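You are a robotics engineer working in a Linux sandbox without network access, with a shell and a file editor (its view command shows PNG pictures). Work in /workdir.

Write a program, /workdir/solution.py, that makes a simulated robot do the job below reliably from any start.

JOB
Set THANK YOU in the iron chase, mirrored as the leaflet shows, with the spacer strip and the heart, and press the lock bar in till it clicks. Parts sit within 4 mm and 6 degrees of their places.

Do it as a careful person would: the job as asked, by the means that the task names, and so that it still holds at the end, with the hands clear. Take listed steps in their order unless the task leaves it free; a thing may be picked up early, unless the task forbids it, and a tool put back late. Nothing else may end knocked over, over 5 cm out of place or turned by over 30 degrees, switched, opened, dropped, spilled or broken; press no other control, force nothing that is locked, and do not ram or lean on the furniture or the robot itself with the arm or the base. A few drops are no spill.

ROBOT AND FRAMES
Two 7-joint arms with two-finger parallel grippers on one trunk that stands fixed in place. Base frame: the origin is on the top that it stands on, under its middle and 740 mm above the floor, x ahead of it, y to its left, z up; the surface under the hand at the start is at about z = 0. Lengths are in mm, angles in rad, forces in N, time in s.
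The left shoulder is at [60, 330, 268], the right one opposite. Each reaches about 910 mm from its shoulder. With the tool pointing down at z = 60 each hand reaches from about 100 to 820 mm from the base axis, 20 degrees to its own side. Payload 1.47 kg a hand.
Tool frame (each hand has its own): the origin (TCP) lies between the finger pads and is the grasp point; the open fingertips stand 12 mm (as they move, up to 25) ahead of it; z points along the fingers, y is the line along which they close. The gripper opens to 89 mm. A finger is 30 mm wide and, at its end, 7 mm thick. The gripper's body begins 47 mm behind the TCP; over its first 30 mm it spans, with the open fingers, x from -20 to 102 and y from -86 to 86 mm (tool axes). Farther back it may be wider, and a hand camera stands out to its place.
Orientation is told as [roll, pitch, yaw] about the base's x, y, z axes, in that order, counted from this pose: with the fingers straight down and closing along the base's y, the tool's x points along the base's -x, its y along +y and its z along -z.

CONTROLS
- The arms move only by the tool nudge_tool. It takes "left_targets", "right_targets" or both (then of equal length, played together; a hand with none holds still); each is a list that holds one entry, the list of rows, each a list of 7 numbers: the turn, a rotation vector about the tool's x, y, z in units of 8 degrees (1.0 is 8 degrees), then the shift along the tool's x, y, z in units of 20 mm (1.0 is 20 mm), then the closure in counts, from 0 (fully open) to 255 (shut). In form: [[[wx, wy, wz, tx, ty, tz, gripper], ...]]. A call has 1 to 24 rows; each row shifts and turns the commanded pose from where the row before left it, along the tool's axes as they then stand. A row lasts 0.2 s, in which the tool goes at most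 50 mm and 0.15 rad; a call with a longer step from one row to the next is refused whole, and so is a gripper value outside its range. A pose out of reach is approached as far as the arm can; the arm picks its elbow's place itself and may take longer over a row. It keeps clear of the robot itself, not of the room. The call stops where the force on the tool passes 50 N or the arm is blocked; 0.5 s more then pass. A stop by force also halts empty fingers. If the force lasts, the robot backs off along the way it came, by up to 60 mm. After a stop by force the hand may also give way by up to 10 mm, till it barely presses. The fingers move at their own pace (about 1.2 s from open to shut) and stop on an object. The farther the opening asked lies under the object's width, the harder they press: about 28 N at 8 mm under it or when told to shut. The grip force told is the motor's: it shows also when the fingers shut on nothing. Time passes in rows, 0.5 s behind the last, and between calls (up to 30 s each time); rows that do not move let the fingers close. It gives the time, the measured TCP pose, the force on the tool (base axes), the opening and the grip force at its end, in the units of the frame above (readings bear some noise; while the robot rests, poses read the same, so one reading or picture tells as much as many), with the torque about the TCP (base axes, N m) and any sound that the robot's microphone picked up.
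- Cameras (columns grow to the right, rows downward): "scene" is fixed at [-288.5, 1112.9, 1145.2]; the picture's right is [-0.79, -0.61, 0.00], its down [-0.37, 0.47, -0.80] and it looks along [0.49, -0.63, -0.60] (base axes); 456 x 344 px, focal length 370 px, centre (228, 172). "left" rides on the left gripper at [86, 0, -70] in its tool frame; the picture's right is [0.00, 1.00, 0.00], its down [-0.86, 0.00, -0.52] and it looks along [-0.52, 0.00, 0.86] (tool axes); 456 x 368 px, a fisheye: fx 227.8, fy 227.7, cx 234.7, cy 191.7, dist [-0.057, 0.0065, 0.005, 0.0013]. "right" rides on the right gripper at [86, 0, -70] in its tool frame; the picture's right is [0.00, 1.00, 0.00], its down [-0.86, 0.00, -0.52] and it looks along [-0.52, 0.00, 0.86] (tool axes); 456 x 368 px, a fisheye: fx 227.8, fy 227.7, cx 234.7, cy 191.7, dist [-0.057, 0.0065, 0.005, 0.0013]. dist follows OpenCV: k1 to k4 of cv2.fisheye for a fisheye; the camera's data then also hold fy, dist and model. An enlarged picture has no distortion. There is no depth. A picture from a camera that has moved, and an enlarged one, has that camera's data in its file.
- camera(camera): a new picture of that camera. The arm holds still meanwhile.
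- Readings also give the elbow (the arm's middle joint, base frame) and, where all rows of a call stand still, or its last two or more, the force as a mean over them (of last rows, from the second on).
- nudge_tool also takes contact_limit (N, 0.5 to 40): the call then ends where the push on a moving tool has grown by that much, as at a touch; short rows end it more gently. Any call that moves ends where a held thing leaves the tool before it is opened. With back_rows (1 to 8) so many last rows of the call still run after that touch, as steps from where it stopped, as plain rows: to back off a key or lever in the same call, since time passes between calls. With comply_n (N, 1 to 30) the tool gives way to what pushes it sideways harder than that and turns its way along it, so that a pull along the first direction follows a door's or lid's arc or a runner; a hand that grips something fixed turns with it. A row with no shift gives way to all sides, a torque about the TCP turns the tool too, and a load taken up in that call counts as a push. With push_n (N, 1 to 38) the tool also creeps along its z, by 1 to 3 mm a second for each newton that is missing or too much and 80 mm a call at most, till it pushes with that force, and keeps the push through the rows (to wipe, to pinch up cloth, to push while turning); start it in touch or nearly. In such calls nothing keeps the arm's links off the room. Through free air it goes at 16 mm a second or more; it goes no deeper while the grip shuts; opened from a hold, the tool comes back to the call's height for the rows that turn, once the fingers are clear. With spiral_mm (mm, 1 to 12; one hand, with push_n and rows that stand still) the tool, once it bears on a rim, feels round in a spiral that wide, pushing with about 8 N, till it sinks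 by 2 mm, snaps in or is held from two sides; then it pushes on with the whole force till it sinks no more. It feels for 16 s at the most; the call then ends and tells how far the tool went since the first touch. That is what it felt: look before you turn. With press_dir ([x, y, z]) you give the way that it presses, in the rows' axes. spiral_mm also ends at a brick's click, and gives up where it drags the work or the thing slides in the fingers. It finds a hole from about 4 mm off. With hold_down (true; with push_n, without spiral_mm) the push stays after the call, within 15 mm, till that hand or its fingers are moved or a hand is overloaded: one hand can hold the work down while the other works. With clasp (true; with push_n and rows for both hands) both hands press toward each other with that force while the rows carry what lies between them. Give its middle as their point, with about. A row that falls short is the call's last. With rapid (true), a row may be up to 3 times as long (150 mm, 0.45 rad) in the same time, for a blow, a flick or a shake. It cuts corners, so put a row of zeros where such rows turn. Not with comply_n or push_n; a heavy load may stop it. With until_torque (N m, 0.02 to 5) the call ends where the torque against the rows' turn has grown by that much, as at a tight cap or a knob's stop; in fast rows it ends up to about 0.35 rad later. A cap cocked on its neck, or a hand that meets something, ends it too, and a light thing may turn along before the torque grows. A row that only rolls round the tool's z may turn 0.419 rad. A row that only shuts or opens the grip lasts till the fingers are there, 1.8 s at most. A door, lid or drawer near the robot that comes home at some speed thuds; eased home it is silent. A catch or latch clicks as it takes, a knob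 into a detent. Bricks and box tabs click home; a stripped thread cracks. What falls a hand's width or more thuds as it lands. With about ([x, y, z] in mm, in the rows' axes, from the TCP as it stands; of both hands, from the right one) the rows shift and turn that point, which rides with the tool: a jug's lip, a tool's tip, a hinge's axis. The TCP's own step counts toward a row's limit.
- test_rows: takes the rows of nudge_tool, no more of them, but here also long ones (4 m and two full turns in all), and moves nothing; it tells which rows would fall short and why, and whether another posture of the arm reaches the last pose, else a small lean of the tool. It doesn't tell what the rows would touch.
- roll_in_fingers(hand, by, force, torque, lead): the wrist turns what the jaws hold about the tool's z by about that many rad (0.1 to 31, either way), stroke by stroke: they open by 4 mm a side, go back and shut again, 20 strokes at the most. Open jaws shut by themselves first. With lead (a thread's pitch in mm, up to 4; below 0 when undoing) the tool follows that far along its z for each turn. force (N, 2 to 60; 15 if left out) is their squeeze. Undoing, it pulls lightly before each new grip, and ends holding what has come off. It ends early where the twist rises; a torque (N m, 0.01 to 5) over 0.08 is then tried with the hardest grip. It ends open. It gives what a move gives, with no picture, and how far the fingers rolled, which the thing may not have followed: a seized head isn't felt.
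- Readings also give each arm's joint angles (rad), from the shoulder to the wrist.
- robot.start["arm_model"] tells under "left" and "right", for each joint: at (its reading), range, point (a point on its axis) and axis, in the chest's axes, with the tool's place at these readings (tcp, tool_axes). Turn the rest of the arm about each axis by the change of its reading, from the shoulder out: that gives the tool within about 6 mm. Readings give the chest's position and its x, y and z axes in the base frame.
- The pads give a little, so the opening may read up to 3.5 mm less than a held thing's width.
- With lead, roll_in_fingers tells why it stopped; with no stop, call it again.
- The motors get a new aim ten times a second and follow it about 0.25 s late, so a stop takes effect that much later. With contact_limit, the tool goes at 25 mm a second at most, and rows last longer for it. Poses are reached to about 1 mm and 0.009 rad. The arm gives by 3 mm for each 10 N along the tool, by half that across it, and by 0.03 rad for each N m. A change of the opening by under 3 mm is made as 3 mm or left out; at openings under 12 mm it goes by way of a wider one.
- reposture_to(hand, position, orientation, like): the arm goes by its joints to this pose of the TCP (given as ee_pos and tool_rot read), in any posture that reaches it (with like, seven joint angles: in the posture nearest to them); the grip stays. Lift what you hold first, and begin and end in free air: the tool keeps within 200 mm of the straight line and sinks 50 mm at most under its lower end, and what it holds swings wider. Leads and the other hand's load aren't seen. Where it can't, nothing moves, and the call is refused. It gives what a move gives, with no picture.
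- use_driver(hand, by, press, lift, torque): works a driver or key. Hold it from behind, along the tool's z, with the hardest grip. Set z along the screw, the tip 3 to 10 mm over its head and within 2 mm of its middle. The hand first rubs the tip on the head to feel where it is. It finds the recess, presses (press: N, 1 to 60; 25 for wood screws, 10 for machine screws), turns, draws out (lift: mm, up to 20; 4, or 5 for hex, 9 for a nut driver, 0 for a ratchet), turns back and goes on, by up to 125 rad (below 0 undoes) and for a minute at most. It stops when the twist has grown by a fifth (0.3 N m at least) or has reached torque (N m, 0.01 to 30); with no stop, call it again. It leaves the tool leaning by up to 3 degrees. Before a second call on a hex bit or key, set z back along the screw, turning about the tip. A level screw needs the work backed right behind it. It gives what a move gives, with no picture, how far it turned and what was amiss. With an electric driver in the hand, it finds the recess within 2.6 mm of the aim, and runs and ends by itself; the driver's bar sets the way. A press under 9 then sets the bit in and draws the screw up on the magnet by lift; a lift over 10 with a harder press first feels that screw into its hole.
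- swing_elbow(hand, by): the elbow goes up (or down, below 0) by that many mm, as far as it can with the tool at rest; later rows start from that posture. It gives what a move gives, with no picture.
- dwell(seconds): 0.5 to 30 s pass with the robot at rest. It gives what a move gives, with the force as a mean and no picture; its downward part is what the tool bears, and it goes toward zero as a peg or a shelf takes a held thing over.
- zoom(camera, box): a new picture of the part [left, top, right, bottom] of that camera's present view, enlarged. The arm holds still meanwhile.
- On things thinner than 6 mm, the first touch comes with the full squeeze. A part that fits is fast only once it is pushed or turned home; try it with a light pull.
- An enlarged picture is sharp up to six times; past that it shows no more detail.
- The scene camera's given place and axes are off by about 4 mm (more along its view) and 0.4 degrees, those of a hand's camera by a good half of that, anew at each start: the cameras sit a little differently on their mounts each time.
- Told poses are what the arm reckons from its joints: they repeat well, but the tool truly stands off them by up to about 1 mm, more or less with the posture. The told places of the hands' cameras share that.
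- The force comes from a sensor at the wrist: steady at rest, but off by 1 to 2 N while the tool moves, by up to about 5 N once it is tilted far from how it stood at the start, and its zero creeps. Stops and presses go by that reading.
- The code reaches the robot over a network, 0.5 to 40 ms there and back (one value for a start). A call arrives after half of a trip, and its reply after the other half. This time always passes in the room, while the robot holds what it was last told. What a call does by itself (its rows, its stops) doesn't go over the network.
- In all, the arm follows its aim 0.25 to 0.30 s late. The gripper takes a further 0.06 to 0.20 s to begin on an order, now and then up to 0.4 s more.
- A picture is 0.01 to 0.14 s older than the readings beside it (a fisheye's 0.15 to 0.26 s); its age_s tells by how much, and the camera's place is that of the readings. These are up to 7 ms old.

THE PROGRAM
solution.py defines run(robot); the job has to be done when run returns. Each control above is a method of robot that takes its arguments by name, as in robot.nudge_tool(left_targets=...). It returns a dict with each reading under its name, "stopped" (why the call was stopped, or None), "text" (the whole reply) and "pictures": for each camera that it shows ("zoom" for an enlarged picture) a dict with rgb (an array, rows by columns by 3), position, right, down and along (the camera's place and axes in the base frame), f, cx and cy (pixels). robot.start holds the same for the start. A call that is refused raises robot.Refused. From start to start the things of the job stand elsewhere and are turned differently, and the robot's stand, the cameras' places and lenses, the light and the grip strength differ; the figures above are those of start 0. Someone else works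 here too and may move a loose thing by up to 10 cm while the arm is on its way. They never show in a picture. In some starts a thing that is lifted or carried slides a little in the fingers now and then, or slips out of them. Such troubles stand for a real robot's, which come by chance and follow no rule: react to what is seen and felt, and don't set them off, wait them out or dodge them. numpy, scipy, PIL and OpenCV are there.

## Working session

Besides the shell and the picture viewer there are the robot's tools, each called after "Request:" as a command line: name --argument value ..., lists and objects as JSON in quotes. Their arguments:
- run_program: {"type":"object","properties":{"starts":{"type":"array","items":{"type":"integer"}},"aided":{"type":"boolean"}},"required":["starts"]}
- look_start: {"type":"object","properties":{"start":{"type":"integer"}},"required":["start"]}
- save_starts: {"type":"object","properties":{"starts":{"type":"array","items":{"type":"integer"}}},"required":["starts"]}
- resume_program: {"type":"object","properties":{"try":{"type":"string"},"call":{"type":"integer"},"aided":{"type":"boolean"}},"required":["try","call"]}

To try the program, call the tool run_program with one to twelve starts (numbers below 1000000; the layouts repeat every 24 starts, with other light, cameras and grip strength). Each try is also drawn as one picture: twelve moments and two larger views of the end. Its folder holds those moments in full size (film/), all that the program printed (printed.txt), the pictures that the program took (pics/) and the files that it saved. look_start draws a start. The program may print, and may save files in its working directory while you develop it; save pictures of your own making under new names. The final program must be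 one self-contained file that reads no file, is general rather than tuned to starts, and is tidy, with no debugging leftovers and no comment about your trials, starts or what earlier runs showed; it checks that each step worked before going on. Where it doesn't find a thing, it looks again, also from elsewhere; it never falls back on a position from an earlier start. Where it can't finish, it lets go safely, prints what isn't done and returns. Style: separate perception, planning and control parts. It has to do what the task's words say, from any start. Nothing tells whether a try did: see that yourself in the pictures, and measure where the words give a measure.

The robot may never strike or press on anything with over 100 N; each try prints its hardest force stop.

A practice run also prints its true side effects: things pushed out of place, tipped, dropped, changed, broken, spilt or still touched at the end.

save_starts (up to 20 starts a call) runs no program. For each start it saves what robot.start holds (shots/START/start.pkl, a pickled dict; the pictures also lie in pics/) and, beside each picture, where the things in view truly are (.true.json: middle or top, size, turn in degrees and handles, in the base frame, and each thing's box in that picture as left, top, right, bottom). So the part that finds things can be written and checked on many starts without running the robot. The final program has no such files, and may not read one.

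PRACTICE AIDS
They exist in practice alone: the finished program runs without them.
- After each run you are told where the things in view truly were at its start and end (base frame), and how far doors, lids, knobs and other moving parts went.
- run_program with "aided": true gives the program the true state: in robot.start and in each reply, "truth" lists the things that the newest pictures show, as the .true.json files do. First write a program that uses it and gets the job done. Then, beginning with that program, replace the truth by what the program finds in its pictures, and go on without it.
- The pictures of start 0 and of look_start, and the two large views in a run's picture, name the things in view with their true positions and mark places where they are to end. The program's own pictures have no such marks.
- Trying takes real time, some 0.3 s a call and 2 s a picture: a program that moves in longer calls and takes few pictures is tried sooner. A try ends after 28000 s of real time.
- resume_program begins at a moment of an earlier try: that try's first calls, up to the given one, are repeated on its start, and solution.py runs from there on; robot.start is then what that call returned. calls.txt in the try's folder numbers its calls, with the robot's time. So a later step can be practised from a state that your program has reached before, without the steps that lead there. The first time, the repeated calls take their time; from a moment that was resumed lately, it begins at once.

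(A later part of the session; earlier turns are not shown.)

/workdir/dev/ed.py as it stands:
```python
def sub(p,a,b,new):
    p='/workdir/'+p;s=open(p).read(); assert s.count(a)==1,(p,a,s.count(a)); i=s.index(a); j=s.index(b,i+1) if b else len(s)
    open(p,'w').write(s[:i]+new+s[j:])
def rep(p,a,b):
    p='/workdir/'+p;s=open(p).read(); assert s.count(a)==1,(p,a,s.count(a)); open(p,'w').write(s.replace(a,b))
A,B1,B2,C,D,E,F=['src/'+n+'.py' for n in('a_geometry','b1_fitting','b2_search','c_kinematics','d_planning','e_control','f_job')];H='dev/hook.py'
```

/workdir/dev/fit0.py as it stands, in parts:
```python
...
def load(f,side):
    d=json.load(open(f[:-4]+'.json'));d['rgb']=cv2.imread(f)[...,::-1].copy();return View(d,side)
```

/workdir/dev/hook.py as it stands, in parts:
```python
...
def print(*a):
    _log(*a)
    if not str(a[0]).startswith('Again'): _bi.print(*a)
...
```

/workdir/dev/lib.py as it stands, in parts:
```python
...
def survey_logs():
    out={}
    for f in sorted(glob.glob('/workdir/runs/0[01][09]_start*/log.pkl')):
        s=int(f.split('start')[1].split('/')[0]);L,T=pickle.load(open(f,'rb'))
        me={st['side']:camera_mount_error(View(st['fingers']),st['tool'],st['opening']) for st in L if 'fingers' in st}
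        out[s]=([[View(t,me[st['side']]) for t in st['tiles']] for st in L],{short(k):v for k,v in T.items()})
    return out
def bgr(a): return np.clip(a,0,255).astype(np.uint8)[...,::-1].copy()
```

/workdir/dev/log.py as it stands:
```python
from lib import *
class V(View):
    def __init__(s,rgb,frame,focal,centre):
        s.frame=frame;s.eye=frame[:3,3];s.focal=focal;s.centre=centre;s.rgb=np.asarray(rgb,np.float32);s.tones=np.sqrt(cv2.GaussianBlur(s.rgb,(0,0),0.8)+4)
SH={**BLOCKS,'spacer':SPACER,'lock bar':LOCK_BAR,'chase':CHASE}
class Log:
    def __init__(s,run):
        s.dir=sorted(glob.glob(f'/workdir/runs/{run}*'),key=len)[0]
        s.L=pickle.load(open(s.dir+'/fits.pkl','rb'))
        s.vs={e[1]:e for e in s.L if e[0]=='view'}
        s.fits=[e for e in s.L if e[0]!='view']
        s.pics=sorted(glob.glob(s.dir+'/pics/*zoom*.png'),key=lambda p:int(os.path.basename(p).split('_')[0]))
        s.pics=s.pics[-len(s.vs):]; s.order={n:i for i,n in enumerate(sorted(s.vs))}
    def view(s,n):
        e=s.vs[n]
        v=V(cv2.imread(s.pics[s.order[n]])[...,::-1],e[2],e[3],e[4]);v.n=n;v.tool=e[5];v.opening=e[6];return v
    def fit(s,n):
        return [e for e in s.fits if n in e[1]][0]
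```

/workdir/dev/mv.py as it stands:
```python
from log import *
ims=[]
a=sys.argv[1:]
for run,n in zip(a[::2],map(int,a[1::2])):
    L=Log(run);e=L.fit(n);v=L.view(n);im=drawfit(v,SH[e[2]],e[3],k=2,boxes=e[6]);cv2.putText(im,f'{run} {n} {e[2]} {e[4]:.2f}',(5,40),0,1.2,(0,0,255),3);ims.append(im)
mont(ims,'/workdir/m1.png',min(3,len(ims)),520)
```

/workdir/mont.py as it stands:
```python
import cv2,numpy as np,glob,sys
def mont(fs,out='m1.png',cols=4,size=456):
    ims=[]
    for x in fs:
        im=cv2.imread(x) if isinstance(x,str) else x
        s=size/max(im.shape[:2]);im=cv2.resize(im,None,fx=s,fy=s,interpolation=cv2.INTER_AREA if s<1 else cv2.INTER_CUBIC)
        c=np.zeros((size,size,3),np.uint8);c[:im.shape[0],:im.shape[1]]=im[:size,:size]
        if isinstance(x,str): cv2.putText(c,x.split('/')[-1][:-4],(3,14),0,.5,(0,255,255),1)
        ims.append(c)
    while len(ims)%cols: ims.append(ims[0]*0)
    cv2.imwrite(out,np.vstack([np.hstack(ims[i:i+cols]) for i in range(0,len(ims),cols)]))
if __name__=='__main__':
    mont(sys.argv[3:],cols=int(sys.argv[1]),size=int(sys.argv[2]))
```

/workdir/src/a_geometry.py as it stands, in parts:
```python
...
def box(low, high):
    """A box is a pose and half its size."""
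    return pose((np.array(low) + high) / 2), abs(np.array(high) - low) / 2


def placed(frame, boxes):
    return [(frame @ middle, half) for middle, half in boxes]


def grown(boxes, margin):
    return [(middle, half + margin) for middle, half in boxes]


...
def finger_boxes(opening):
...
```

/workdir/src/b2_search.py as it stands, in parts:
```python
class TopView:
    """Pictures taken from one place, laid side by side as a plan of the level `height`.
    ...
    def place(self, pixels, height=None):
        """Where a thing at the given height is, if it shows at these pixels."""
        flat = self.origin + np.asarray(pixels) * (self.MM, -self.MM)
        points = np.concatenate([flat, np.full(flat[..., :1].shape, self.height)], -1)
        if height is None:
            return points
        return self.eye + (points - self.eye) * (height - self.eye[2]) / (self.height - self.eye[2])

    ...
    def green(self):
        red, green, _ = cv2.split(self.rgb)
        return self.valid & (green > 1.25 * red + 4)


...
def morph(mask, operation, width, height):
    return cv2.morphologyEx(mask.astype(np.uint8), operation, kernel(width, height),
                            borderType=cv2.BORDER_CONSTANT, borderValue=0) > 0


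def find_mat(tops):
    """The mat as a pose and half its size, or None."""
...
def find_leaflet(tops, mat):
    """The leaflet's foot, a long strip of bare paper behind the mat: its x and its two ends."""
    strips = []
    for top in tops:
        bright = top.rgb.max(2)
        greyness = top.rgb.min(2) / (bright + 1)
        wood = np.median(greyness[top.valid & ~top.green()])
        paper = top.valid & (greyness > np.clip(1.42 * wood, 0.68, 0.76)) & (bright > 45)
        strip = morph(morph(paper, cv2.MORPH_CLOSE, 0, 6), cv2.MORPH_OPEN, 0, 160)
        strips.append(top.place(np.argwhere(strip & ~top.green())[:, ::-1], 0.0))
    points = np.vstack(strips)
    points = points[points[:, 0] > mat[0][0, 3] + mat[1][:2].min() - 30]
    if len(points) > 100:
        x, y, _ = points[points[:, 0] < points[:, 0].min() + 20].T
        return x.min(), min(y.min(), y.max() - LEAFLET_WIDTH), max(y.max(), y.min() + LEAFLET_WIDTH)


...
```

Request:
run_program --starts '[50,61,43,6,16,10,9]' --aided true

```text
start 50: the program ran to its end; ended at 958 s after 674 calls; force stops 0; side effects: none; picture: runs/021_start50/film.png
truly, at the start (base frame, mm): iron chase middle [207.0, 140.0, 17.0], turned -95.0 degrees; letter t block middle [226.0, 587.0, 20.0], turned -41.0 degrees; letter h block middle [359.0, -22.0, 20.0], turned 124.0 degrees; letter a block middle [200.0, 338.0, 17.0], turned -44.0 degrees; letter n block middle [275.0, 300.0, 20.0], turned -94.0 degrees; letter k block middle [335.0, 421.0, 20.0], turned 163.0 degrees; letter y block middle [401.0, 195.0, 20.0], turned 163.0 degrees; letter o block middle [492.0, 379.0, 20.0], turned -125.0 degrees; heart block middle [486.0, 19.0, 20.0], turned -134.0 degrees; spacer strip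 middle [192.0, 474.0, 5.0], turned 93.0 degrees; lock bar middle [469.0, 524.0, 16.0], turned -137.0 degrees; letter l block middle [360.0, 510.0, 20.0], turned -100.0 degrees; receipt printer plug middle [820.0, -20.0, 186.0], turned 90.0 degrees; green work mat middle [360.0, 150.0, 4.0], turned -90.0 degrees; outlet box middle [820.0, -20.0, 172.0], turned 90.0 degrees; wood type leaflet middle [634.0, 340.0, 133.0], turned -90.0 degrees
truly, at the end (base frame, mm): iron chase middle [206.0, 140.0, 17.0], turned -95.0 degrees; letter t block middle [235.0, 80.0, 26.0], turned -95.0 degrees; letter h block middle [237.0, 107.0, 27.0], turned -95.0 degrees; letter a block middle [239.0, 136.0, 27.0], turned -95.0 degrees; letter n block middle [242.0, 166.0, 27.0], turned -95.0 degrees; letter k block middle [244.0, 194.0, 27.0], turned -95.0 degrees; letter y block middle [184.0, 85.0, 21.0], turned -95.0 degrees; letter o block middle [187.0, 114.0, 21.0], turned -95.0 degrees; letter u block middle [189.0, 143.0, 22.0], turned -95.0 degrees; heart block middle [193.0, 184.0, 22.0], turned -95.0 degrees; spacer strip middle [214.0, 138.0, 22.0], turned -95.0 degrees; lock bar middle [159.0, 144.0, 17.0], turned 85.0 degrees
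THANK YOU is set and locked.

start 61: the program ran to its end; ended at 918 s after 636 calls; force stops 0; side effects: none; picture: runs/021_start61/film.png
truly, at the start (base frame, mm): iron chase middle [173.0, -492.0, 18.0], turned 179.0 degrees; letter t block middle [160.0, 93.0, 20.0], turned -146.0 degrees; letter h block middle [355.0, -410.0, 20.0], turned -100.0 degrees; letter a block middle [147.0, 219.0, 18.0], turned 101.0 degrees; letter n block middle [249.0, -377.0, 20.0], turned -101.0 degrees; letter k block middle [166.0, -28.0, 20.0], turned -65.0 degrees; letter y block middle [216.0, 235.0, 20.0], turned 66.0 degrees; letter o block middle [418.0, 191.0, 20.0], turned 176.0 degrees; letter u block middle [159.0, -321.0, 20.0], turned 152.0 degrees; heart block middle [366.0, -502.0, 20.0], turned 94.0 degrees; spacer strip middle [359.0, -80.0, 17.0], turned 154.0 degrees; lock bar middle [309.0, 48.0, 16.0], turned 85.0 degrees; receipt printer plug middle [770.0, -370.0, 186.0], turned 90.0 degrees; outlet box middle [770.0, -370.0, 172.0], turned 90.0 degrees; butterfly seal box middle [822.0, -242.0, 192.0], turned -92.0 degrees; butterfly seal box middle [822.0, -239.0, 180.0], turned -89.0 degrees
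truly, at the end (base frame, mm): iron chase middle [172.0, -492.0, 18.0], turned 179.0 degrees; letter t block middle [115.0, -525.0, 24.0], turned 179.0 degrees; letter h block middle [142.0, -525.0, 24.0], turned -1.0 degrees; letter a block middle [171.0, -526.0, 24.0], turned 179.0 degrees; letter n block middle [201.0, -526.0, 24.0], turned 179.0 degrees; letter k block middle [229.0, -527.0, 24.0], turned 179.0 degrees; letter y block middle [116.0, -474.0, 24.0], turned 179.0 degrees; letter o block middle [146.0, -475.0, 24.0], turned -1.0 degrees; letter u block middle [175.0, -475.0, 24.0], turned 179.0 degrees; heart block middle [216.0, -476.0, 24.0], turned 179.0 degrees; spacer strip middle [172.0, -500.0, 21.0], turned 179.0 degrees; lock bar middle [173.0, -445.0, 23.0], turned 179.0 degrees
THANK YOU is set and locked.

start 43: the program ran to its end; ended at 781 s after 540 calls; force stops 0; side effects: none; picture: runs/021_start43/film.png
truly, at the start (base frame, mm): iron chase middle [161.0, -26.0, 18.0], turned 102.0 degrees; letter t block middle [168.0, 600.0, 20.0], turned 19.0 degrees; letter h block middle [309.0, 66.0, 20.0], turned -172.0 degrees; letter a block middle [220.0, 521.0, 20.0], turned -98.0 degrees; letter n block middle [173.0, 266.0, 20.0], turned -130.0 degrees; letter k block middle [446.0, 428.0, 20.0], turned 88.0 degrees; letter y block middle [387.0, 489.0, 20.0], turned 158.0 degrees; letter o block middle [162.0, 498.0, 20.0], turned -22.0 degrees; heart block middle [471.0, -94.0, 18.0], turned 52.0 degrees; spacer strip middle [369.0, 335.0, 17.0], turned -53.0 degrees; lock bar middle [334.0, 643.0, 16.0], turned -9.0 degrees; outlet box middle [770.0, 30.0, 172.0], turned 90.0 degrees; green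 work mat middle [310.0, 200.0, 4.0], turned -90.0 degrees; letter l block middle [310.0, 560.0, 20.0], turned -100.0 degrees; wood type leaflet middle [584.0, 390.0, 133.0], turned -90.0 degrees; letter e block middle [225.0, 420.0, 20.0], turned -86.0 degrees
truly, at the end (base frame, mm): iron chase middle [159.0, -26.0, 18.0], turned 102.0 degrees; letter t block middle [114.0, 23.0, 24.0], turned 102.0 degrees; letter h block middle [120.0, -4.0, 24.0], turned -78.0 degrees; letter a block middle [126.0, -32.0, 24.0], turned 102.0 degrees; letter n block middle [132.0, -61.0, 24.0], turned -78.0 degrees; letter k block middle [138.0, -88.0, 24.0], turned 102.0 degrees; letter o block middle [170.0, 5.0, 24.0], turned -78.0 degrees; letter u block middle [176.0, -24.0, 24.0], turned 102.0 degrees; heart block middle [185.0, -64.0, 24.0], turned 102.0 degrees; spacer strip middle [151.0, -27.0, 21.0], turned -78.0 degrees; lock bar middle [205.0, -15.0, 23.0], turned 102.0 degrees; letter l block middle [310.0, 560.0, 20.0], turned -100.0 degrees
THANK YOU is set and locked.

start 6: the program ran to its end; ended at 967 s after 648 calls; force stops 0; side effects: none; picture: runs/021_start6/film.png
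truly, at the start (base frame, mm): iron chase middle [151.0, -498.0, 17.0], turned 167.0 degrees; letter t block middle [153.0, 127.0, 20.0], turned -139.0 degrees; letter h block middle [448.0, -343.0, 20.0], turned 91.0 degrees; letter a block middle [167.0, 184.0, 20.0], turned 121.0 degrees; letter n block middle [154.0, -73.0, 20.0], turned 16.0 degrees; letter k block middle [226.0, 217.0, 20.0], turned -2.0 degrees; letter y block middle [148.0, 61.0, 20.0], turned -136.0 degrees; letter o block middle [276.0, 23.0, 20.0], turned 99.0 degrees; letter u block middle [240.0, -644.0, 20.0], turned 24.0 degrees; heart block middle [346.0, -358.0, 20.0], turned -63.0 degrees; spacer strip middle [408.0, -132.0, 17.0], turned -128.0 degrees; lock bar middle [382.0, 150.0, 16.0], turned -121.0 degrees; wood type leaflet middle [588.0, -22.0, 133.0], turned -91.0 degrees; green work mat middle [303.0, -220.0, 4.0], turned -89.0 degrees; letter e block middle [213.0, -2.0, 20.0], turned -85.0 degrees; letter l block middle [295.0, 140.0, 20.0], turned -99.0 degrees
truly, at the end (base frame, mm): iron chase middle [149.0, -499.0, 17.0], turned 167.0 degrees; letter t block middle [86.0, -519.0, 18.0], turned 167.0 degrees; letter h block middle [112.0, -525.0, 20.0], turned 167.0 degrees; letter a block middle [141.0, -532.0, 22.0], turned 167.0 degrees; letter n block middle [169.0, -538.0, 24.0], turned -13.0 degrees; letter k block middle [196.0, -544.0, 26.0], turned 167.0 degrees; letter y block middle [98.0, -470.0, 19.0], turned 167.0 degrees; letter o block middle [126.0, -476.0, 21.0], turned 167.0 degrees; letter u block middle [155.0, -483.0, 23.0], turned 167.0 degrees; heart block middle [194.0, -491.0, 26.0], turned 167.0 degrees; spacer strip middle [147.0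, -507.0, 20.0], turned -13.0 degrees; lock bar middle [159.0, -453.0, 23.0], turned 167.0 degrees
THANK YOU is set and locked.

start 16: the program ran to its end; ended at 900 s after 610 calls; force stops 0; side effects: none; picture: runs/021_start16/film.png
truly, at the start (base frame, mm): iron chase middle [183.0, 62.0, 18.0], turned -137.0 degrees; letter t block middle [448.0, 116.0, 20.0], turned -168.0 degrees; letter h block middle [402.0, -337.0, 20.0], turned 3.0 degrees; letter a block middle [261.0, 331.0, 20.0], turned 95.0 degrees; letter n block middle [145.0, -114.0, 17.0], turned -64.0 degrees; letter k block middle [422.0, 359.0, 20.0], turned -62.0 degrees; letter y block middle [151.0, 260.0, 17.0], turned 7.0 degrees; letter o block middle [233.0, 490.0, 20.0], turned 73.0 degrees; heart block middle [483.0, -235.0, 16.0], turned 63.0 degrees; spacer strip middle [408.0, 237.0, 17.0], turned -116.0 degrees; lock bar middle [421.0, 464.0, 16.0], turned -127.0 degrees; letter l block middle [310.0, 410.0, 20.0], turned -100.0 degrees; receipt printer plug middle [770.0, -120.0, 186.0], turned 90.0 degrees; wood type leaflet middle [584.0, 240.0, 133.0], turned -90.0 degrees; outlet box middle [770.0, -120.0, 172.0], turned 90.0 degrees; green work mat middle [310.0, 50.0, 4.0], turned -90.0 degrees
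truly, at the end (base frame, mm): iron chase middle [183.0, 62.0, 18.0], turned -137.0 degrees; letter t block middle [164.0, -2.0, 24.0], turned -137.0 degrees; letter a block middle [206.0, 36.0, 24.0], turned -137.0 degrees; letter n block middle [227.0, 56.0, 24.0], turned 43.0 degrees; letter k block middle [248.0, 75.0, 24.0], turned -137.0 degrees; letter y block middle [130.0, 36.0, 24.0], turned -137.0 degrees; letter o block middle [152.0, 56.0, 24.0], turned 43.0 degrees; letter u block middle [172.0, 76.0, 24.0], turned -137.0 degrees; heart block middle [203.0, 103.0, 24.0], turned -137.0 degrees; spacer strip middle [189.0, 56.0, 21.0], turned 43.0 degrees; lock bar middle [151.0, 96.0, 23.0], turned -137.0 degrees
THANK YOU is set and locked.

start 10: the program ran to its end; ended at 725 s after 492 calls; force stops 0; side effects: none; picture: runs/021_start10/film.png
truly, at the start (base frame, mm): iron chase middle [252.0, 67.0, 18.0], turned -172.0 degrees; letter t block middle [335.0, 303.0, 20.0], turned 97.0 degrees; letter h block middle [428.0, -64.0, 20.0], turned -29.0 degrees; letter a block middle [206.0, 501.0, 19.0], turned -65.0 degrees; letter n block middle [259.0, -82.0, 20.0], turned 38.0 degrees; letter k block middle [194.0, 400.0, 19.0], turned 81.0 degrees; letter y block middle [383.0, 85.0, 20.0], turned 69.0 degrees; letter o block middle [307.0, 490.0, 20.0], turned -64.0 degrees; letter u block middle [220.0, -404.0, 20.0], turned -128.0 degrees; heart block middle [542.0, -226.0, 12.0], turned 174.0 degrees; spacer strip middle [469.0, 112.0, 17.0], turned -124.0 degrees; lock bar middle [484.0, 465.0, 16.0], turned 86.0 degrees; green work mat middle [351.0, 35.0, 4.0], turned -90.0 degrees; letter e block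 middle [265.0, 255.0, 20.0], turned -86.0 degrees; letter l block middle [349.0, 395.0, 20.0], turned -100.0 degrees; wood type leaflet middle [629.0, 294.0, 133.0], turned -90.0 degrees
truly, at the end (base frame, mm): iron chase middle [252.0, 67.0, 18.0], turned -172.0 degrees; letter t block middle [199.0, 29.0, 24.0], turned -172.0 degrees; letter h block middle [227.0, 30.0, 24.0], turned 8.0 degrees; letter a block middle [256.0, 34.0, 24.0], turned -172.0 degrees; letter n block middle [285.0, 38.0, 24.0], turned -172.0 degrees; letter k block middle [312.0, 42.0, 24.0], turned -172.0 degrees; letter y block middle [383.0, 85.0, 20.0], turned 69.0 degrees; letter o block middle [307.0, 490.0, 20.0], turned -64.0 degrees; letter u block middle [220.0, -404.0, 20.0], turned -128.0 degrees; heart block middle [542.0, -226.0, 12.0], turned 174.0 degrees; spacer strip middle [469.0, 112.0, 17.0], turned -124.0 degrees; lock bar middle [484.0, 465.0, 16.0], turned 86.0 degrees
Not done: spacer, Y, O, U, heart, lock bar, the click; the spacer is nowhere to be seen.

start 9: the program ran to its end; ended at 771 s after 548 calls; force stops 0; side effects: none; picture: runs/021_start9/film.png
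truly, at the start (base frame, mm): iron chase middle [158.0, -42.0, 17.0], turned 173.0 degrees; letter t block middle [323.0, 386.0, 20.0], turned 45.0 degrees; letter h block middle [470.0, -29.0, 17.0], turned 68.0 degrees; letter a block middle [179.0, 598.0, 20.0], turned 159.0 degrees; letter n block middle [265.0, 352.0, 20.0], turned -10.0 degrees; letter k block middle [367.0, 238.0, 20.0], turned -103.0 degrees; letter y block middle [364.0, 467.0, 20.0], turned 1.0 degrees; letter o block middle [172.0, 483.0, 20.0], turned -29.0 degrees; letter u block middle [164.0, -159.0, 20.0], turned 124.0 degrees; heart block middle [375.0, 105.0, 20.0], turned 167.0 degrees; spacer strip middle [387.0, 349.0, 17.0], turned -86.0 degrees; lock bar middle [337.0, 639.0, 16.0], turned 4.0 degrees; letter l block middle [310.0, 560.0, 20.0], turned -100.0 degrees; green work mat middle [310.0, 200.0, 4.0], turned -90.0 degrees; receipt printer plug middle [770.0, 30.0, 186.0], turned 90.0 degrees; letter e block middle [225.0, 420.0, 20.0], turned -86.0 degrees
truly, at the end (base frame, mm): iron chase middle [157.0, -42.0, 17.0], turned 173.0 degrees; letter t block middle [95.0, -70.0, 18.0], turned 173.0 degrees; letter h block middle [123.0, -73.0, 21.0], turned 173.0 degrees; letter a block middle [151.0, -76.0, 23.0], turned 173.0 degrees; letter n block middle [181.0, -80.0, 25.0], turned 173.0 degrees; letter k block middle [208.0, -83.0, 28.0], turned 173.0 degrees; letter y block middle [102.0, -19.0, 19.0], turned 173.0 degrees; letter o block middle [131.0, -22.0, 21.0], turned -7.0 degrees; letter u block middle [160.0, -26.0, 24.0], turned 173.0 degrees; heart block middle [200.0, -30.0, 27.0], turned 173.0 degrees; spacer strip middle [155.0, -51.0,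 21.0], turned -7.0 degrees; lock bar middle [162.0, 4.0, 23.0], turned 174.0 degrees; letter l block middle [310.0, 560.0, 20.0], turned -100.0 degrees
THANK YOU is set and locked.
```

```bash
cd /workdir; cat > dev/ag.sh <<'E'
#!/bin/bash
for r in /workdir/runs/$1_start*; do echo "== ${r##*/} $(tail -1 $r/log.txt | cut -d' ' -f2-)"; grep -E "${2:-Again|False [0-9t]|DRAG|short|REFUSED}" $r/log.txt | grep -v -E 'PICK| plan ' | sed -e 's/array(//g; s/  */ /g' | awk '{k=$3" "$4" "$5" "$6" "$7; c[k]++; if(c[k]<=2) print}' | cut -c1-${3:-140} | head -${4:-14}; done
E
chmod +x dev/ag.sh; dev/ag.sh 021 'Again|measure .* False|DRAG|  short|REFUSED'; grep -E 'world' runs/021_start10/log.txt | cut -c1-200 | head -5
```

```text
== 021_start10 725s real 960 cpu 251
#124 200s short right [6.08 0.01] [ 197. -790. 337.] [-0.3 0. -1. 1.7 0. 1.4 -2.2] [0. 0.5 0.5]
#131 219s short left [6.3 0.01] [425. -70. 100.] [ 1.2 0.4 -0.4 1.9 0.2 0.8 0.2] [0.4 0.8 0.1]
#131 219s Again: the arm was held up.
#240 387s Again: the fingers missed the K.
#267 430s short left [339.49 2.35] [291. 384. 81.] [-0.6 -0.2 0.7 2.7 -0.2 1.1 -0.5] [-0.2 0.4 0.1]
#267 430s Again: the K slipped out.
#287 457s short left [335.37 2.09] [291. 380. 89.] [-0.8 -0.7 0.9 2.9 0.3 0.9 1.9] [-0.2 0.4 -0.2]
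#287 457s Again: the K slipped out.
== 021_start16 900s real 1010 cpu 117
#52 103s Again: the T slipped out.
#99 170s Again: the arm does not get there.
#100 170s Again: the arm does not get there.
#173 280s short left [21.64 0.09] [271. 94. 82.] [ 0.4 -0.3 0.5 2.8 0.2 0.6 1.5] [0.3 0.5 0.8]
#173 280s Again: the K slipped out.
#519 782s Again: the chase is not where it was.
#570 858s Again: the chase is not where it was.
#589 883s short right [7.16 0. ] [150. 96. 106.] [ 0.5 0.1 0.8 2.3 -0.1 0.7 0.7] [0.3 0. 0.1]
== 021_start43 781s real 896 cpu 100
#319 486s Again: the arm does not get there.
#328 504s Again: the arm does not get there.
== 021_start50 958s real 1100 cpu 151
#197 305s DRAG spacer [-11.02 10.18 0. ] 31
#363 534s Again: the chase is not where it was.
#466 692s Again: the arm does not get there.
#569 825s short right [158.95 0.95] [289. 78. 94.] [-0.3 1.2 1.6 2.2 -1.3 1.4 -0.5] [-0.5 0.4 -0.7]
#569 825s Again: the lock bar slipped out.
#586 857s measure lock bar False 0.37 (331.6,61.9,16.0 y150.1 T90.0) true(327,50,31.0 y150 T12) vs guess [1.80 -12.37 -2.50 r[-90. 0.4 -0.3]
#586 857s Again: the lock bar is not where it was.
#653 943s short right [11.7 0. ] [150. 143. 94.] [ 0.2 1. 1.5 2.1 -1.2 1.3 0.7] [-0.5 0.6 -0.5]
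== 021_start6 967s real 1038 cpu 112
#44 94s Again: the arm does not get there.
#265 413s Again: the arm does not get there.
#334 541s short right [401.91 1.1 ] [ 380. -175. 95.] [ 0.1 -0.1 0.1 2.6 0.8 0.8 0.9] [ 0. -0.4 0. ]
#334 541s Again: the Y slipped out.
#514 787s short right [88.14 0.5 ] [402. -66. 149.] [ 0.4 -0. 0.1 2.4 0.6 0.8 -0.2] [ 0. -0.5 0. ]
#514 787s Again: the lock bar slipped out.
== 021_start61 918s real 1042 cpu 115
#99 165s Again: the arm does not get there.
#158 252s Again: the arm does not get there.
#162 260s measure N False 0.94 (248.8,-376.8,17.7 y79.0 T0.3) true(249,-377,18.4 y-101 T0) vs guess [-1.11 -5.07 10.06 r[ 0.6 -1.2 -0.3]]
#162 260s Again: the N is not where it was.
== 021_start9 771s real 944 cpu 143
#96 156s Again: the arm does not get there.
#100 158s Again: the arm does not get there.
#471 678s short left [78.89 0.13] [393. 100. 190.] [ 0.3 -0.5 0.3 2.8 1.2 0.4 0.1] [-0.1 0.4 0.1]
#471 678s Again: the lock bar slipped out.
#32 66s world [478. 153. 811.] chase (249.9,67.0,18.3 y-171.7 T1.1) missing ['spacer', 'lock bar'] off []
#89 142s world [478. 147. 811.] chase (249.9,67.0,18.3 y-171.7 T1.1) missing ['spacer', 'lock bar'] off []
#256 407s world [478. 147. 811.] chase (253.2,67.9,17.3 y-171.9 T0.6) missing ['spacer', 'lock bar'] off []
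#276 438s world [478. 147. 811.] chase (253.2,67.9,17.3 y-171.9 T0.6) missing ['spacer', 'lock bar'] off []
#295 467s world [478. 147. 811.] chase (253.2,67.9,17.3 y-171.9 T0.6) missing ['spacer', 'lock bar'] off []
```

```bash
cd /workdir/dev; cat > t25.py <<'E'
from log import *
def tops_of(run):
    L=Log(run);ns=sorted(L.vs);vs=[L.view(n) for n in ns[:18]];groups={}
    for v in vs: groups.setdefault(tuple(v.tool[:3,3].round(-1)),[]).append(v)
    out=[]
    for g in list(groups.values())[:4]:
        g=g[-4:];y=np.sign(g[0].eye[1])*(165 if abs(g[0].eye[1])<300 else 495)
        out.append(TopView(g,(10,y-270),(620,y+270),boxes=placed(g[0].tool, grown(finger_boxes(g[0].opening), 1.2)+ [box((-22, -90, -90), (22, 90, -46))])))
    return out
if __name__=='__main__':
    tops=tops_of(sys.argv[1]);ims=[]
    for top in tops[:2]:
        bright = top.rgb.max(2);greyness = top.rgb.min(2) / (bright + 1)
        wood = np.median(greyness[top.valid & ~top.green()])
        paper = top.valid & (greyness > np.clip(1.42 * wood, 0.68, 0.76)) & (bright > 45)
        strip = morph(morph(paper, cv2.MORPH_CLOSE, 0, 6), cv2.MORPH_OPEN, 0, 160)
        im=bgr(top.rgb);m=im.copy();m[paper]=(255,0,0);m[strip]=(0,0,255);ims+=[im,m];print(wood)
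    mont(ims,'/workdir/m1.png',4,400)
E
python3 t25.py 021_start10
```

```text
0.689873
0.6915742
```

View /workdir/m1.png

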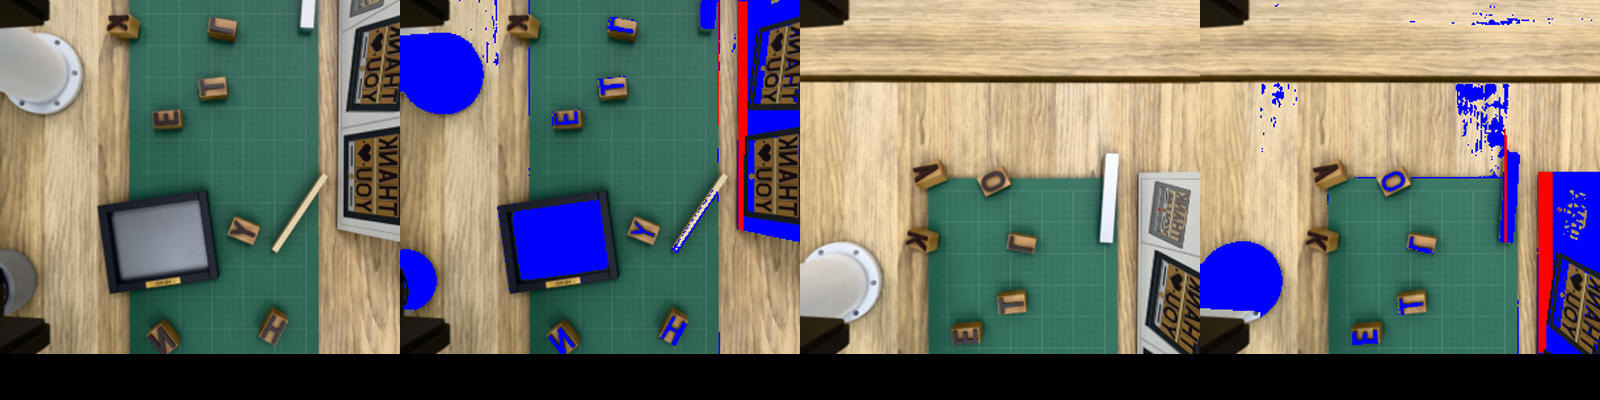

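```bash
cd /workdir/dev; cat > t26.py <<'E'
from t25 import *
D={}
for r in sorted(glob.glob('/workdir/runs/01[6-9]_*')+glob.glob('/workdir/runs/02*_*')):
    n=os.path.basename(r)
    try:
        t=tops_of(n)
        if len(t)==4 and all(len(x.views)==4 for x in t): D[n]=t
    except Exception as e: pass
for s,(vs,T) in survey_logs().items(): D[f'log_start{s}']=[TopView(v,(10,v[0].eye[1]-270),(620,v[0].eye[1]+270)) for v in vs]
seen=set();keep={}
for n,t in D.items():
    k=n.split('start')[1]
    if k not in seen: seen.add(k);keep[n]=t
for t in keep.values():
    for x in t: x.views=x.views[:0]
pickle.dump(keep,open('/tmp/tops.pkl','wb'));print(list(keep))
E
python3 t26.py; cat > t27.py <<'E'
from lib import *
K=pickle.load(open('/tmp/tops.pkl','rb'))
for n,tops in K.items():
    mat=find_mat(tops);far=mat[0][0,3]+mat[1][:2].min();lf=find_leaflet(tops,mat);o=[]
    for top in tops:
        if not lf: break
        r,g,b=cv2.split(top.rgb+1);x,y=top.table[:,0].reshape(r.shape),top.table[:,1].reshape(r.shape)
        foot=lf[0] if lf[0]>far else 532
        p=top.valid&(x>foot+4)&(x<foot+12)&(y>lf[1]+10)&(y<lf[2]-10)&(y<(500 if lf[0]<far else 1e3));w=top.valid&~top.green()&(x<foot-5)
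        if p.sum()>150: o.append(f'{np.median((b/r)[w]):.2f}/{np.percentile((b/r)[w&(x>far+5)],95):.2f}/{np.percentile((b/r)[p],15):.2f}')
    print(n[4:],f'far {far:.0f}',lf and np.round(lf),*o)
E
python3 t27.py
```

```text
['019_start1', '019_start13', '019_start19', '019_start2', '019_start3', '019_start6', '020_start12', '021_start10', '021_start16', '021_start43', '021_start50', '021_start61', '021_start9', 'log_start25', 'log_start26', 'log_start27', 'log_start28', 'log_start29', 'log_start31', 'log_start32', 'log_start33', 'log_start34', 'log_start35', 'log_start36', 'log_start37']
start1 far 458 [487. 182. 605.] 0.60/0.65/0.87 0.58/0.62/0.86
start13 far 448 [ 487. -142.  286.] 0.61/0.65/0.89 0.59/0.63/0.85
start19 far 458 [487. 180. 605.] 0.62/0.67/0.94 0.61/0.65/0.93Traceback (most recent call last):
  File "/workdir/dev/t27.py", line 10, in <module>
    if p.sum()>150: o.append(f'{np.median((b/r)[w]):.2f}/{np.percentile((b/r)[w&(x>far+5)],95):.2f}/{np.percentile((b/r)[p],15):.2f}')
                                                          ~~~~~~~~~~~~~^^^^^^^^^^^^^^^^^^^^^^^
    return _quantile_unchecked(
        a, q, axis, out, overwrite_input, method, keepdims, weights)
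    return _ureduce(a,
                    func=_quantile_ureduce_func,
    ...<5 lines>...
                    overwrite_input=overwrite_input,
                    method=method)
    r = func(a, **kwargs)
    result = _quantile(arr,
                       quantiles=q,
    ...<2 lines>...
                       out=out,
                       weights=wgt)
    slices_having_nans = np.isnan(arr[-1, ...])
                                  ~~~^^^^^^^^^
IndexError: index -1 is out of bounds for axis 0 with size 0
```

```bash
cd /workdir/dev; sed -i 's/\[w&(x>far+5)\]/[w]/' t27.py; python3 t27.py 2>&1 | tail -25
```

```text
start1 far 458 [487. 182. 605.] 0.60/1.19/0.87 0.58/0.94/0.86
start13 far 448 [ 487. -142.  286.] 0.61/0.93/0.89 0.59/0.95/0.85
start19 far 458 [487. 180. 605.] 0.62/2.03/0.94 0.61/0.98/0.93
start2 far 508 [510. -58. 568.] 0.71/1.71/0.59 0.68/0.99/0.60 0.69/1.15/0.64
start3 far 510 [548.  59. 480.] 0.70/1.32/0.98 0.68/0.96/0.98
start6 far 452 [ 491. -233.  188.] 0.64/0.99/0.89 0.65/1.06/0.96
start12 far 500 [536. 129. 550.] 0.60/0.96/0.82 0.59/0.91/0.82
start10 far 499 [478. 153. 811.] 0.71/1.32/0.97 0.69/0.95/0.98
start16 far 458 [487.  25. 449.] 0.70/1.22/0.94 0.68/1.00/0.98 0.65/1.09/0.92
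start43 far 460 [489. 180. 607.] 0.62/1.41/0.93 0.60/0.99/0.94
start50 far 506 [538. 130. 551.] 0.56/0.92/0.78 0.54/0.80/0.79
start61 far 448 [ 489. -142.  286.] 0.61/0.92/0.88 0.66/1.06/0.95
start9 far 457 [493. 222. 658.] 0.64/1.25/0.90 0.63/0.97/0.90
start25 far 458 [489. 180. 607.] 0.60/0.96/0.89 0.61/1.13/0.90
start26 far 507 [535. 127. 550.] 0.58/0.87/0.87 0.59/1.06/0.86
start27 far 510 [548.  60. 481.] 0.59/0.84/0.85 0.59/1.00/0.85
start28 far 506 [533.  34. 456.] 0.56/0.78/0.80 0.56/0.91/0.68 0.55/0.95/0.61
start29 far 508 [540. 130. 551.] 0.55/0.79/0.78 0.55/0.93/0.78
start31 far 458 [485. -35. 399.] 0.63/0.89/0.54 0.65/1.22/0.79 0.61/1.13/0.86
start32 far 510 [544.  23. 448.] 0.49/0.72/0.74 0.49/0.86/0.74 0.55/0.98/0.82
start33 far 456 [493. 220. 656.] 0.57/0.92/0.85 0.58/1.44/0.86
start34 far 500 [533.  82. 503.] 0.58/0.81/0.83 0.58/0.97/0.81
start35 far 457 [487.  26. 450.] 0.61/0.90/0.89 0.62/1.12/0.88 0.59/1.07/0.85
start36 far 502 [538. 131. 552.] 0.61/0.95/0.89 0.61/1.02/0.88
start37 far 450 [ 489. -140.  286.] 0.64/0.94/0.92 0.61/0.98/0.87
```

```bash
cd /workdir/dev; python3 - <<'E'
from ed import *
sub(B2,'''        bright = top.rgb.max(2)
''','    if len(points) > 100:','''        red, _, blue = cv2.split(top.rgb + 1)
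        bare = top.valid & ~top.green()
        paper = bare & (blue / red > 1.24 * np.median((blue / red)[bare])) & (red > 40)
        strip = morph(morph(paper, cv2.MORPH_CLOSE, 0, 6), cv2.MORPH_OPEN, 6, 170)
        strips.append(top.place(np.argwhere(strip)[:, ::-1], 0.0))
    points = np.vstack(strips)
    points = points[points[:, 0] > mat[0][0, 3] + mat[1][:2].min()]
''')
E
python3 t27.py 2>&1 | cut -c1-45 | paste - - ; python3 mv.py 021_start61 162 021_start50 586 021_start50 585;  grep -h -E 'chase hover.*False' ../runs/021_*/log.txt | cut -c1-150
```

```text
start1 far 458 [487. 182. 605.] 0.60/1.19/0.8	start13 far 448 [ 487. -142.  283.] 0.61/0.93
start19 far 458 [ 472. -398.  601.] 0.63/2.06	start2 far 508 [537. 129. 552.] 0.70/1.62/0.9
start3 far 510 [548.  60. 481.] 0.70/1.32/0.9	start6 far 452 [ 493. -232.  234.] 0.64/0.99/
start12 far 500 [536. 129. 550.] 0.60/0.96/0.	start10 far 499 [533.  81. 503.] 0.71/1.32/0.
start16 far 458 [489.  27. 449.] 0.70/1.22/0.	start43 far 460 [ 480. -391.  603.] 0.63/1.42
start50 far 506 [538. 129. 552.] 0.56/0.92/0.	start61 far 448 [ 489. -137.  287.] 0.61/0.92
start9 far 457 [493. 224. 654.] 0.64/1.25/0.9	start25 far 458 [489. 180. 605.] 0.60/0.96/0.
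start26 far 507 [535. 127. 550.] 0.58/0.87/0.	start27 far 510 [548.  60. 483.] 0.59/0.84/0.
start28 far 506 [531.  32. 456.] 0.56/0.78/0.	start29 far 508 [540. 129. 552.] 0.55/0.79/0.
start31 far 458 [491. -25. 537.] 0.63/0.89/0.	start32 far 510 [544.  23. 448.] 0.49/0.72/0.
start33 far 456 [ 459. -633.   19.] 0.58/1.61	start34 far 500 [533.  82. 503.] 0.58/0.81/0.
start35 far 457 [487.  26. 450.] 0.61/0.90/0.	start36 far 502 [538. 131. 552.] 0.61/0.95/0.
start37 far 450 [ 489. -140.  284.] 0.64/0.94	
#519 782s chase hover 0.12 False true(183,62,18.0 y-137 T0) [1.40 1.43 -0.01 r[-0.  -0.  -0.5]]
#570 858s chase hover 0.28 False true(183,62,18.0 y-137 T0) [1.49 0.99 -0.00 r[-0.   0.  -0.1]]
#363 534s chase hover 0.41 False true(207,140,17.0 y-95 T6) [1.00 -0.17 -0.17 r[-0.   0.   0.8]]
```

View /workdir/m1.png

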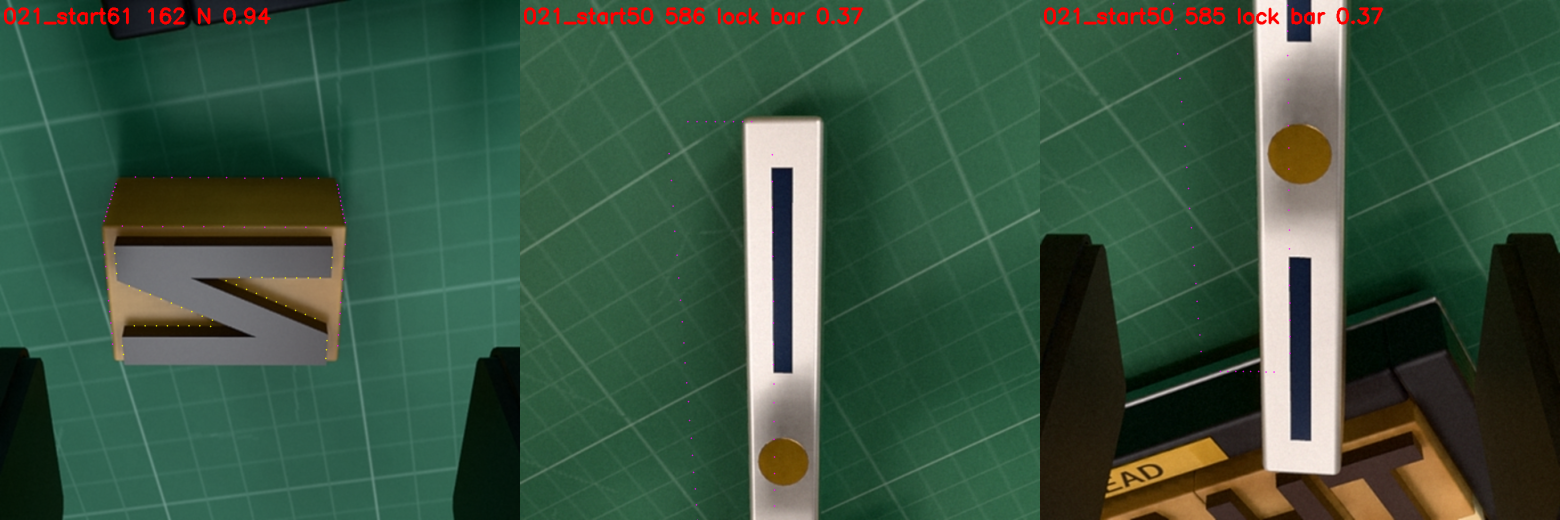

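```bash
cd /workdir; ls; wc -l src/*.py; grep -n "def find_leaflet" -A45 src/b2_search.py; cat dev/t27.py
```

```text
base.py
build.sh
dev
kin0.py
log.txt
m1.png
mont.py
pics
runs
shots
solution.py
src
start0
summ.py
summ.txt
   273 src/a_geometry.py
   289 src/b1_fitting.py
   528 src/b2_search.py
   146 src/c_kinematics.py
   467 src/d_planning.py
   131 src/e_control.py
   523 src/f_job.py
  2357 total
80:def find_leaflet(tops, mat):
81-    """The leaflet's foot, a long strip of bare paper behind the mat: its x and its two ends."""
82-    strips = []
83-    for top in tops:
84-        red, _, blue = cv2.split(top.rgb + 1)
85-        bare = top.valid & ~top.green()
86-        paper = bare & (blue / red > 1.24 * np.median((blue / red)[bare])) & (red > 40)
87-        strip = morph(morph(paper, cv2.MORPH_CLOSE, 0, 6), cv2.MORPH_OPEN, 6, 170)
88-        strips.append(top.place(np.argwhere(strip)[:, ::-1], 0.0))
89-    points = np.vstack(strips)
90-    points = points[points[:, 0] > mat[0][0, 3] + mat[1][:2].min()]
91-    if len(points) > 100:
92-        x, y, _ = points[points[:, 0] < points[:, 0].min() + 20].T
93-        return x.min(), min(y.min(), y.max() - LEAFLET_WIDTH), max(y.max(), y.min() + LEAFLET_WIDTH)
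94-
95-
96-def scan(top, image, rate, count):
97-    """The best places for a pattern at any turn: (value, pixel, heading), best first.
98-
99-    `rate` gives the value at each pixel of an image in which the pattern runs along the rows.
100-    """
101-    side = int(np.hypot(*image.shape))
102-    middle = np.array(image.shape[::-1]) / 2
103-    usable = morph(top.valid, cv2.MORPH_ERODE, 6, 6).astype(np.float32)
104-    found = []
105-    for degrees in range(0, 180, 3):
106-        warp = cv2.getRotationMatrix2D(middle, -degrees, 1)
107-        warp[:, 2] += side / 2 - middle
108-        values = rate(*(cv2.warpAffine(layer, warp, (side, side)) for layer in (image, usable)))
109-        for _ in range(3):
110-            _, value, _, at = cv2.minMaxLoc(values)
111-            cv2.circle(values, at, 15, -1e3, -1)
112-            found.append((value, cv2.invertAffineTransform(warp) @ (*at, 1), np.radians(degrees)))
113-    best = []
114-    for value, at, angle in sorted(found, key=lambda entry: -entry[0]):
115-        if len(best) < count and all(np.linalg.norm(at - other) > 16
116-                                     or abs(np.sin(angle - turned)) > 0.3
117-                                     for _, other, turned in best):
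118-            best.append((value, at, angle))
119-    return best
120-
121-
122-def shifted(image, right, down):
123-    """The image as seen from that many mm farther right and down."""
124-    return np.roll(image, (-round(down / TopView.MM), -round(right / TopView.MM)), (0, 1))
125-
from lib import *
K=pickle.load(open('/tmp/tops.pkl','rb'))
for n,tops in K.items():
    mat=find_mat(tops);far=mat[0][0,3]+mat[1][:2].min();lf=find_leaflet(tops,mat);o=[]
    for top in tops:
        if not lf: break
        r,g,b=cv2.split(top.rgb+1);x,y=top.table[:,0].reshape(r.shape),top.table[:,1].reshape(r.shape)
        foot=lf[0] if lf[0]>far else 532
        p=top.valid&(x>foot+4)&(x<foot+12)&(y>lf[1]+10)&(y<lf[2]-10)&(y<(500 if lf[0]<far else 1e3));w=top.valid&~top.green()&(x<foot-5)
        if p.sum()>150: o.append(f'{np.median((b/r)[w]):.2f}/{np.percentile((b/r)[w],95):.2f}/{np.percentile((b/r)[p],15):.2f}')
    print(n[4:],f'far {far:.0f}',lf and np.round(lf),*o)
```

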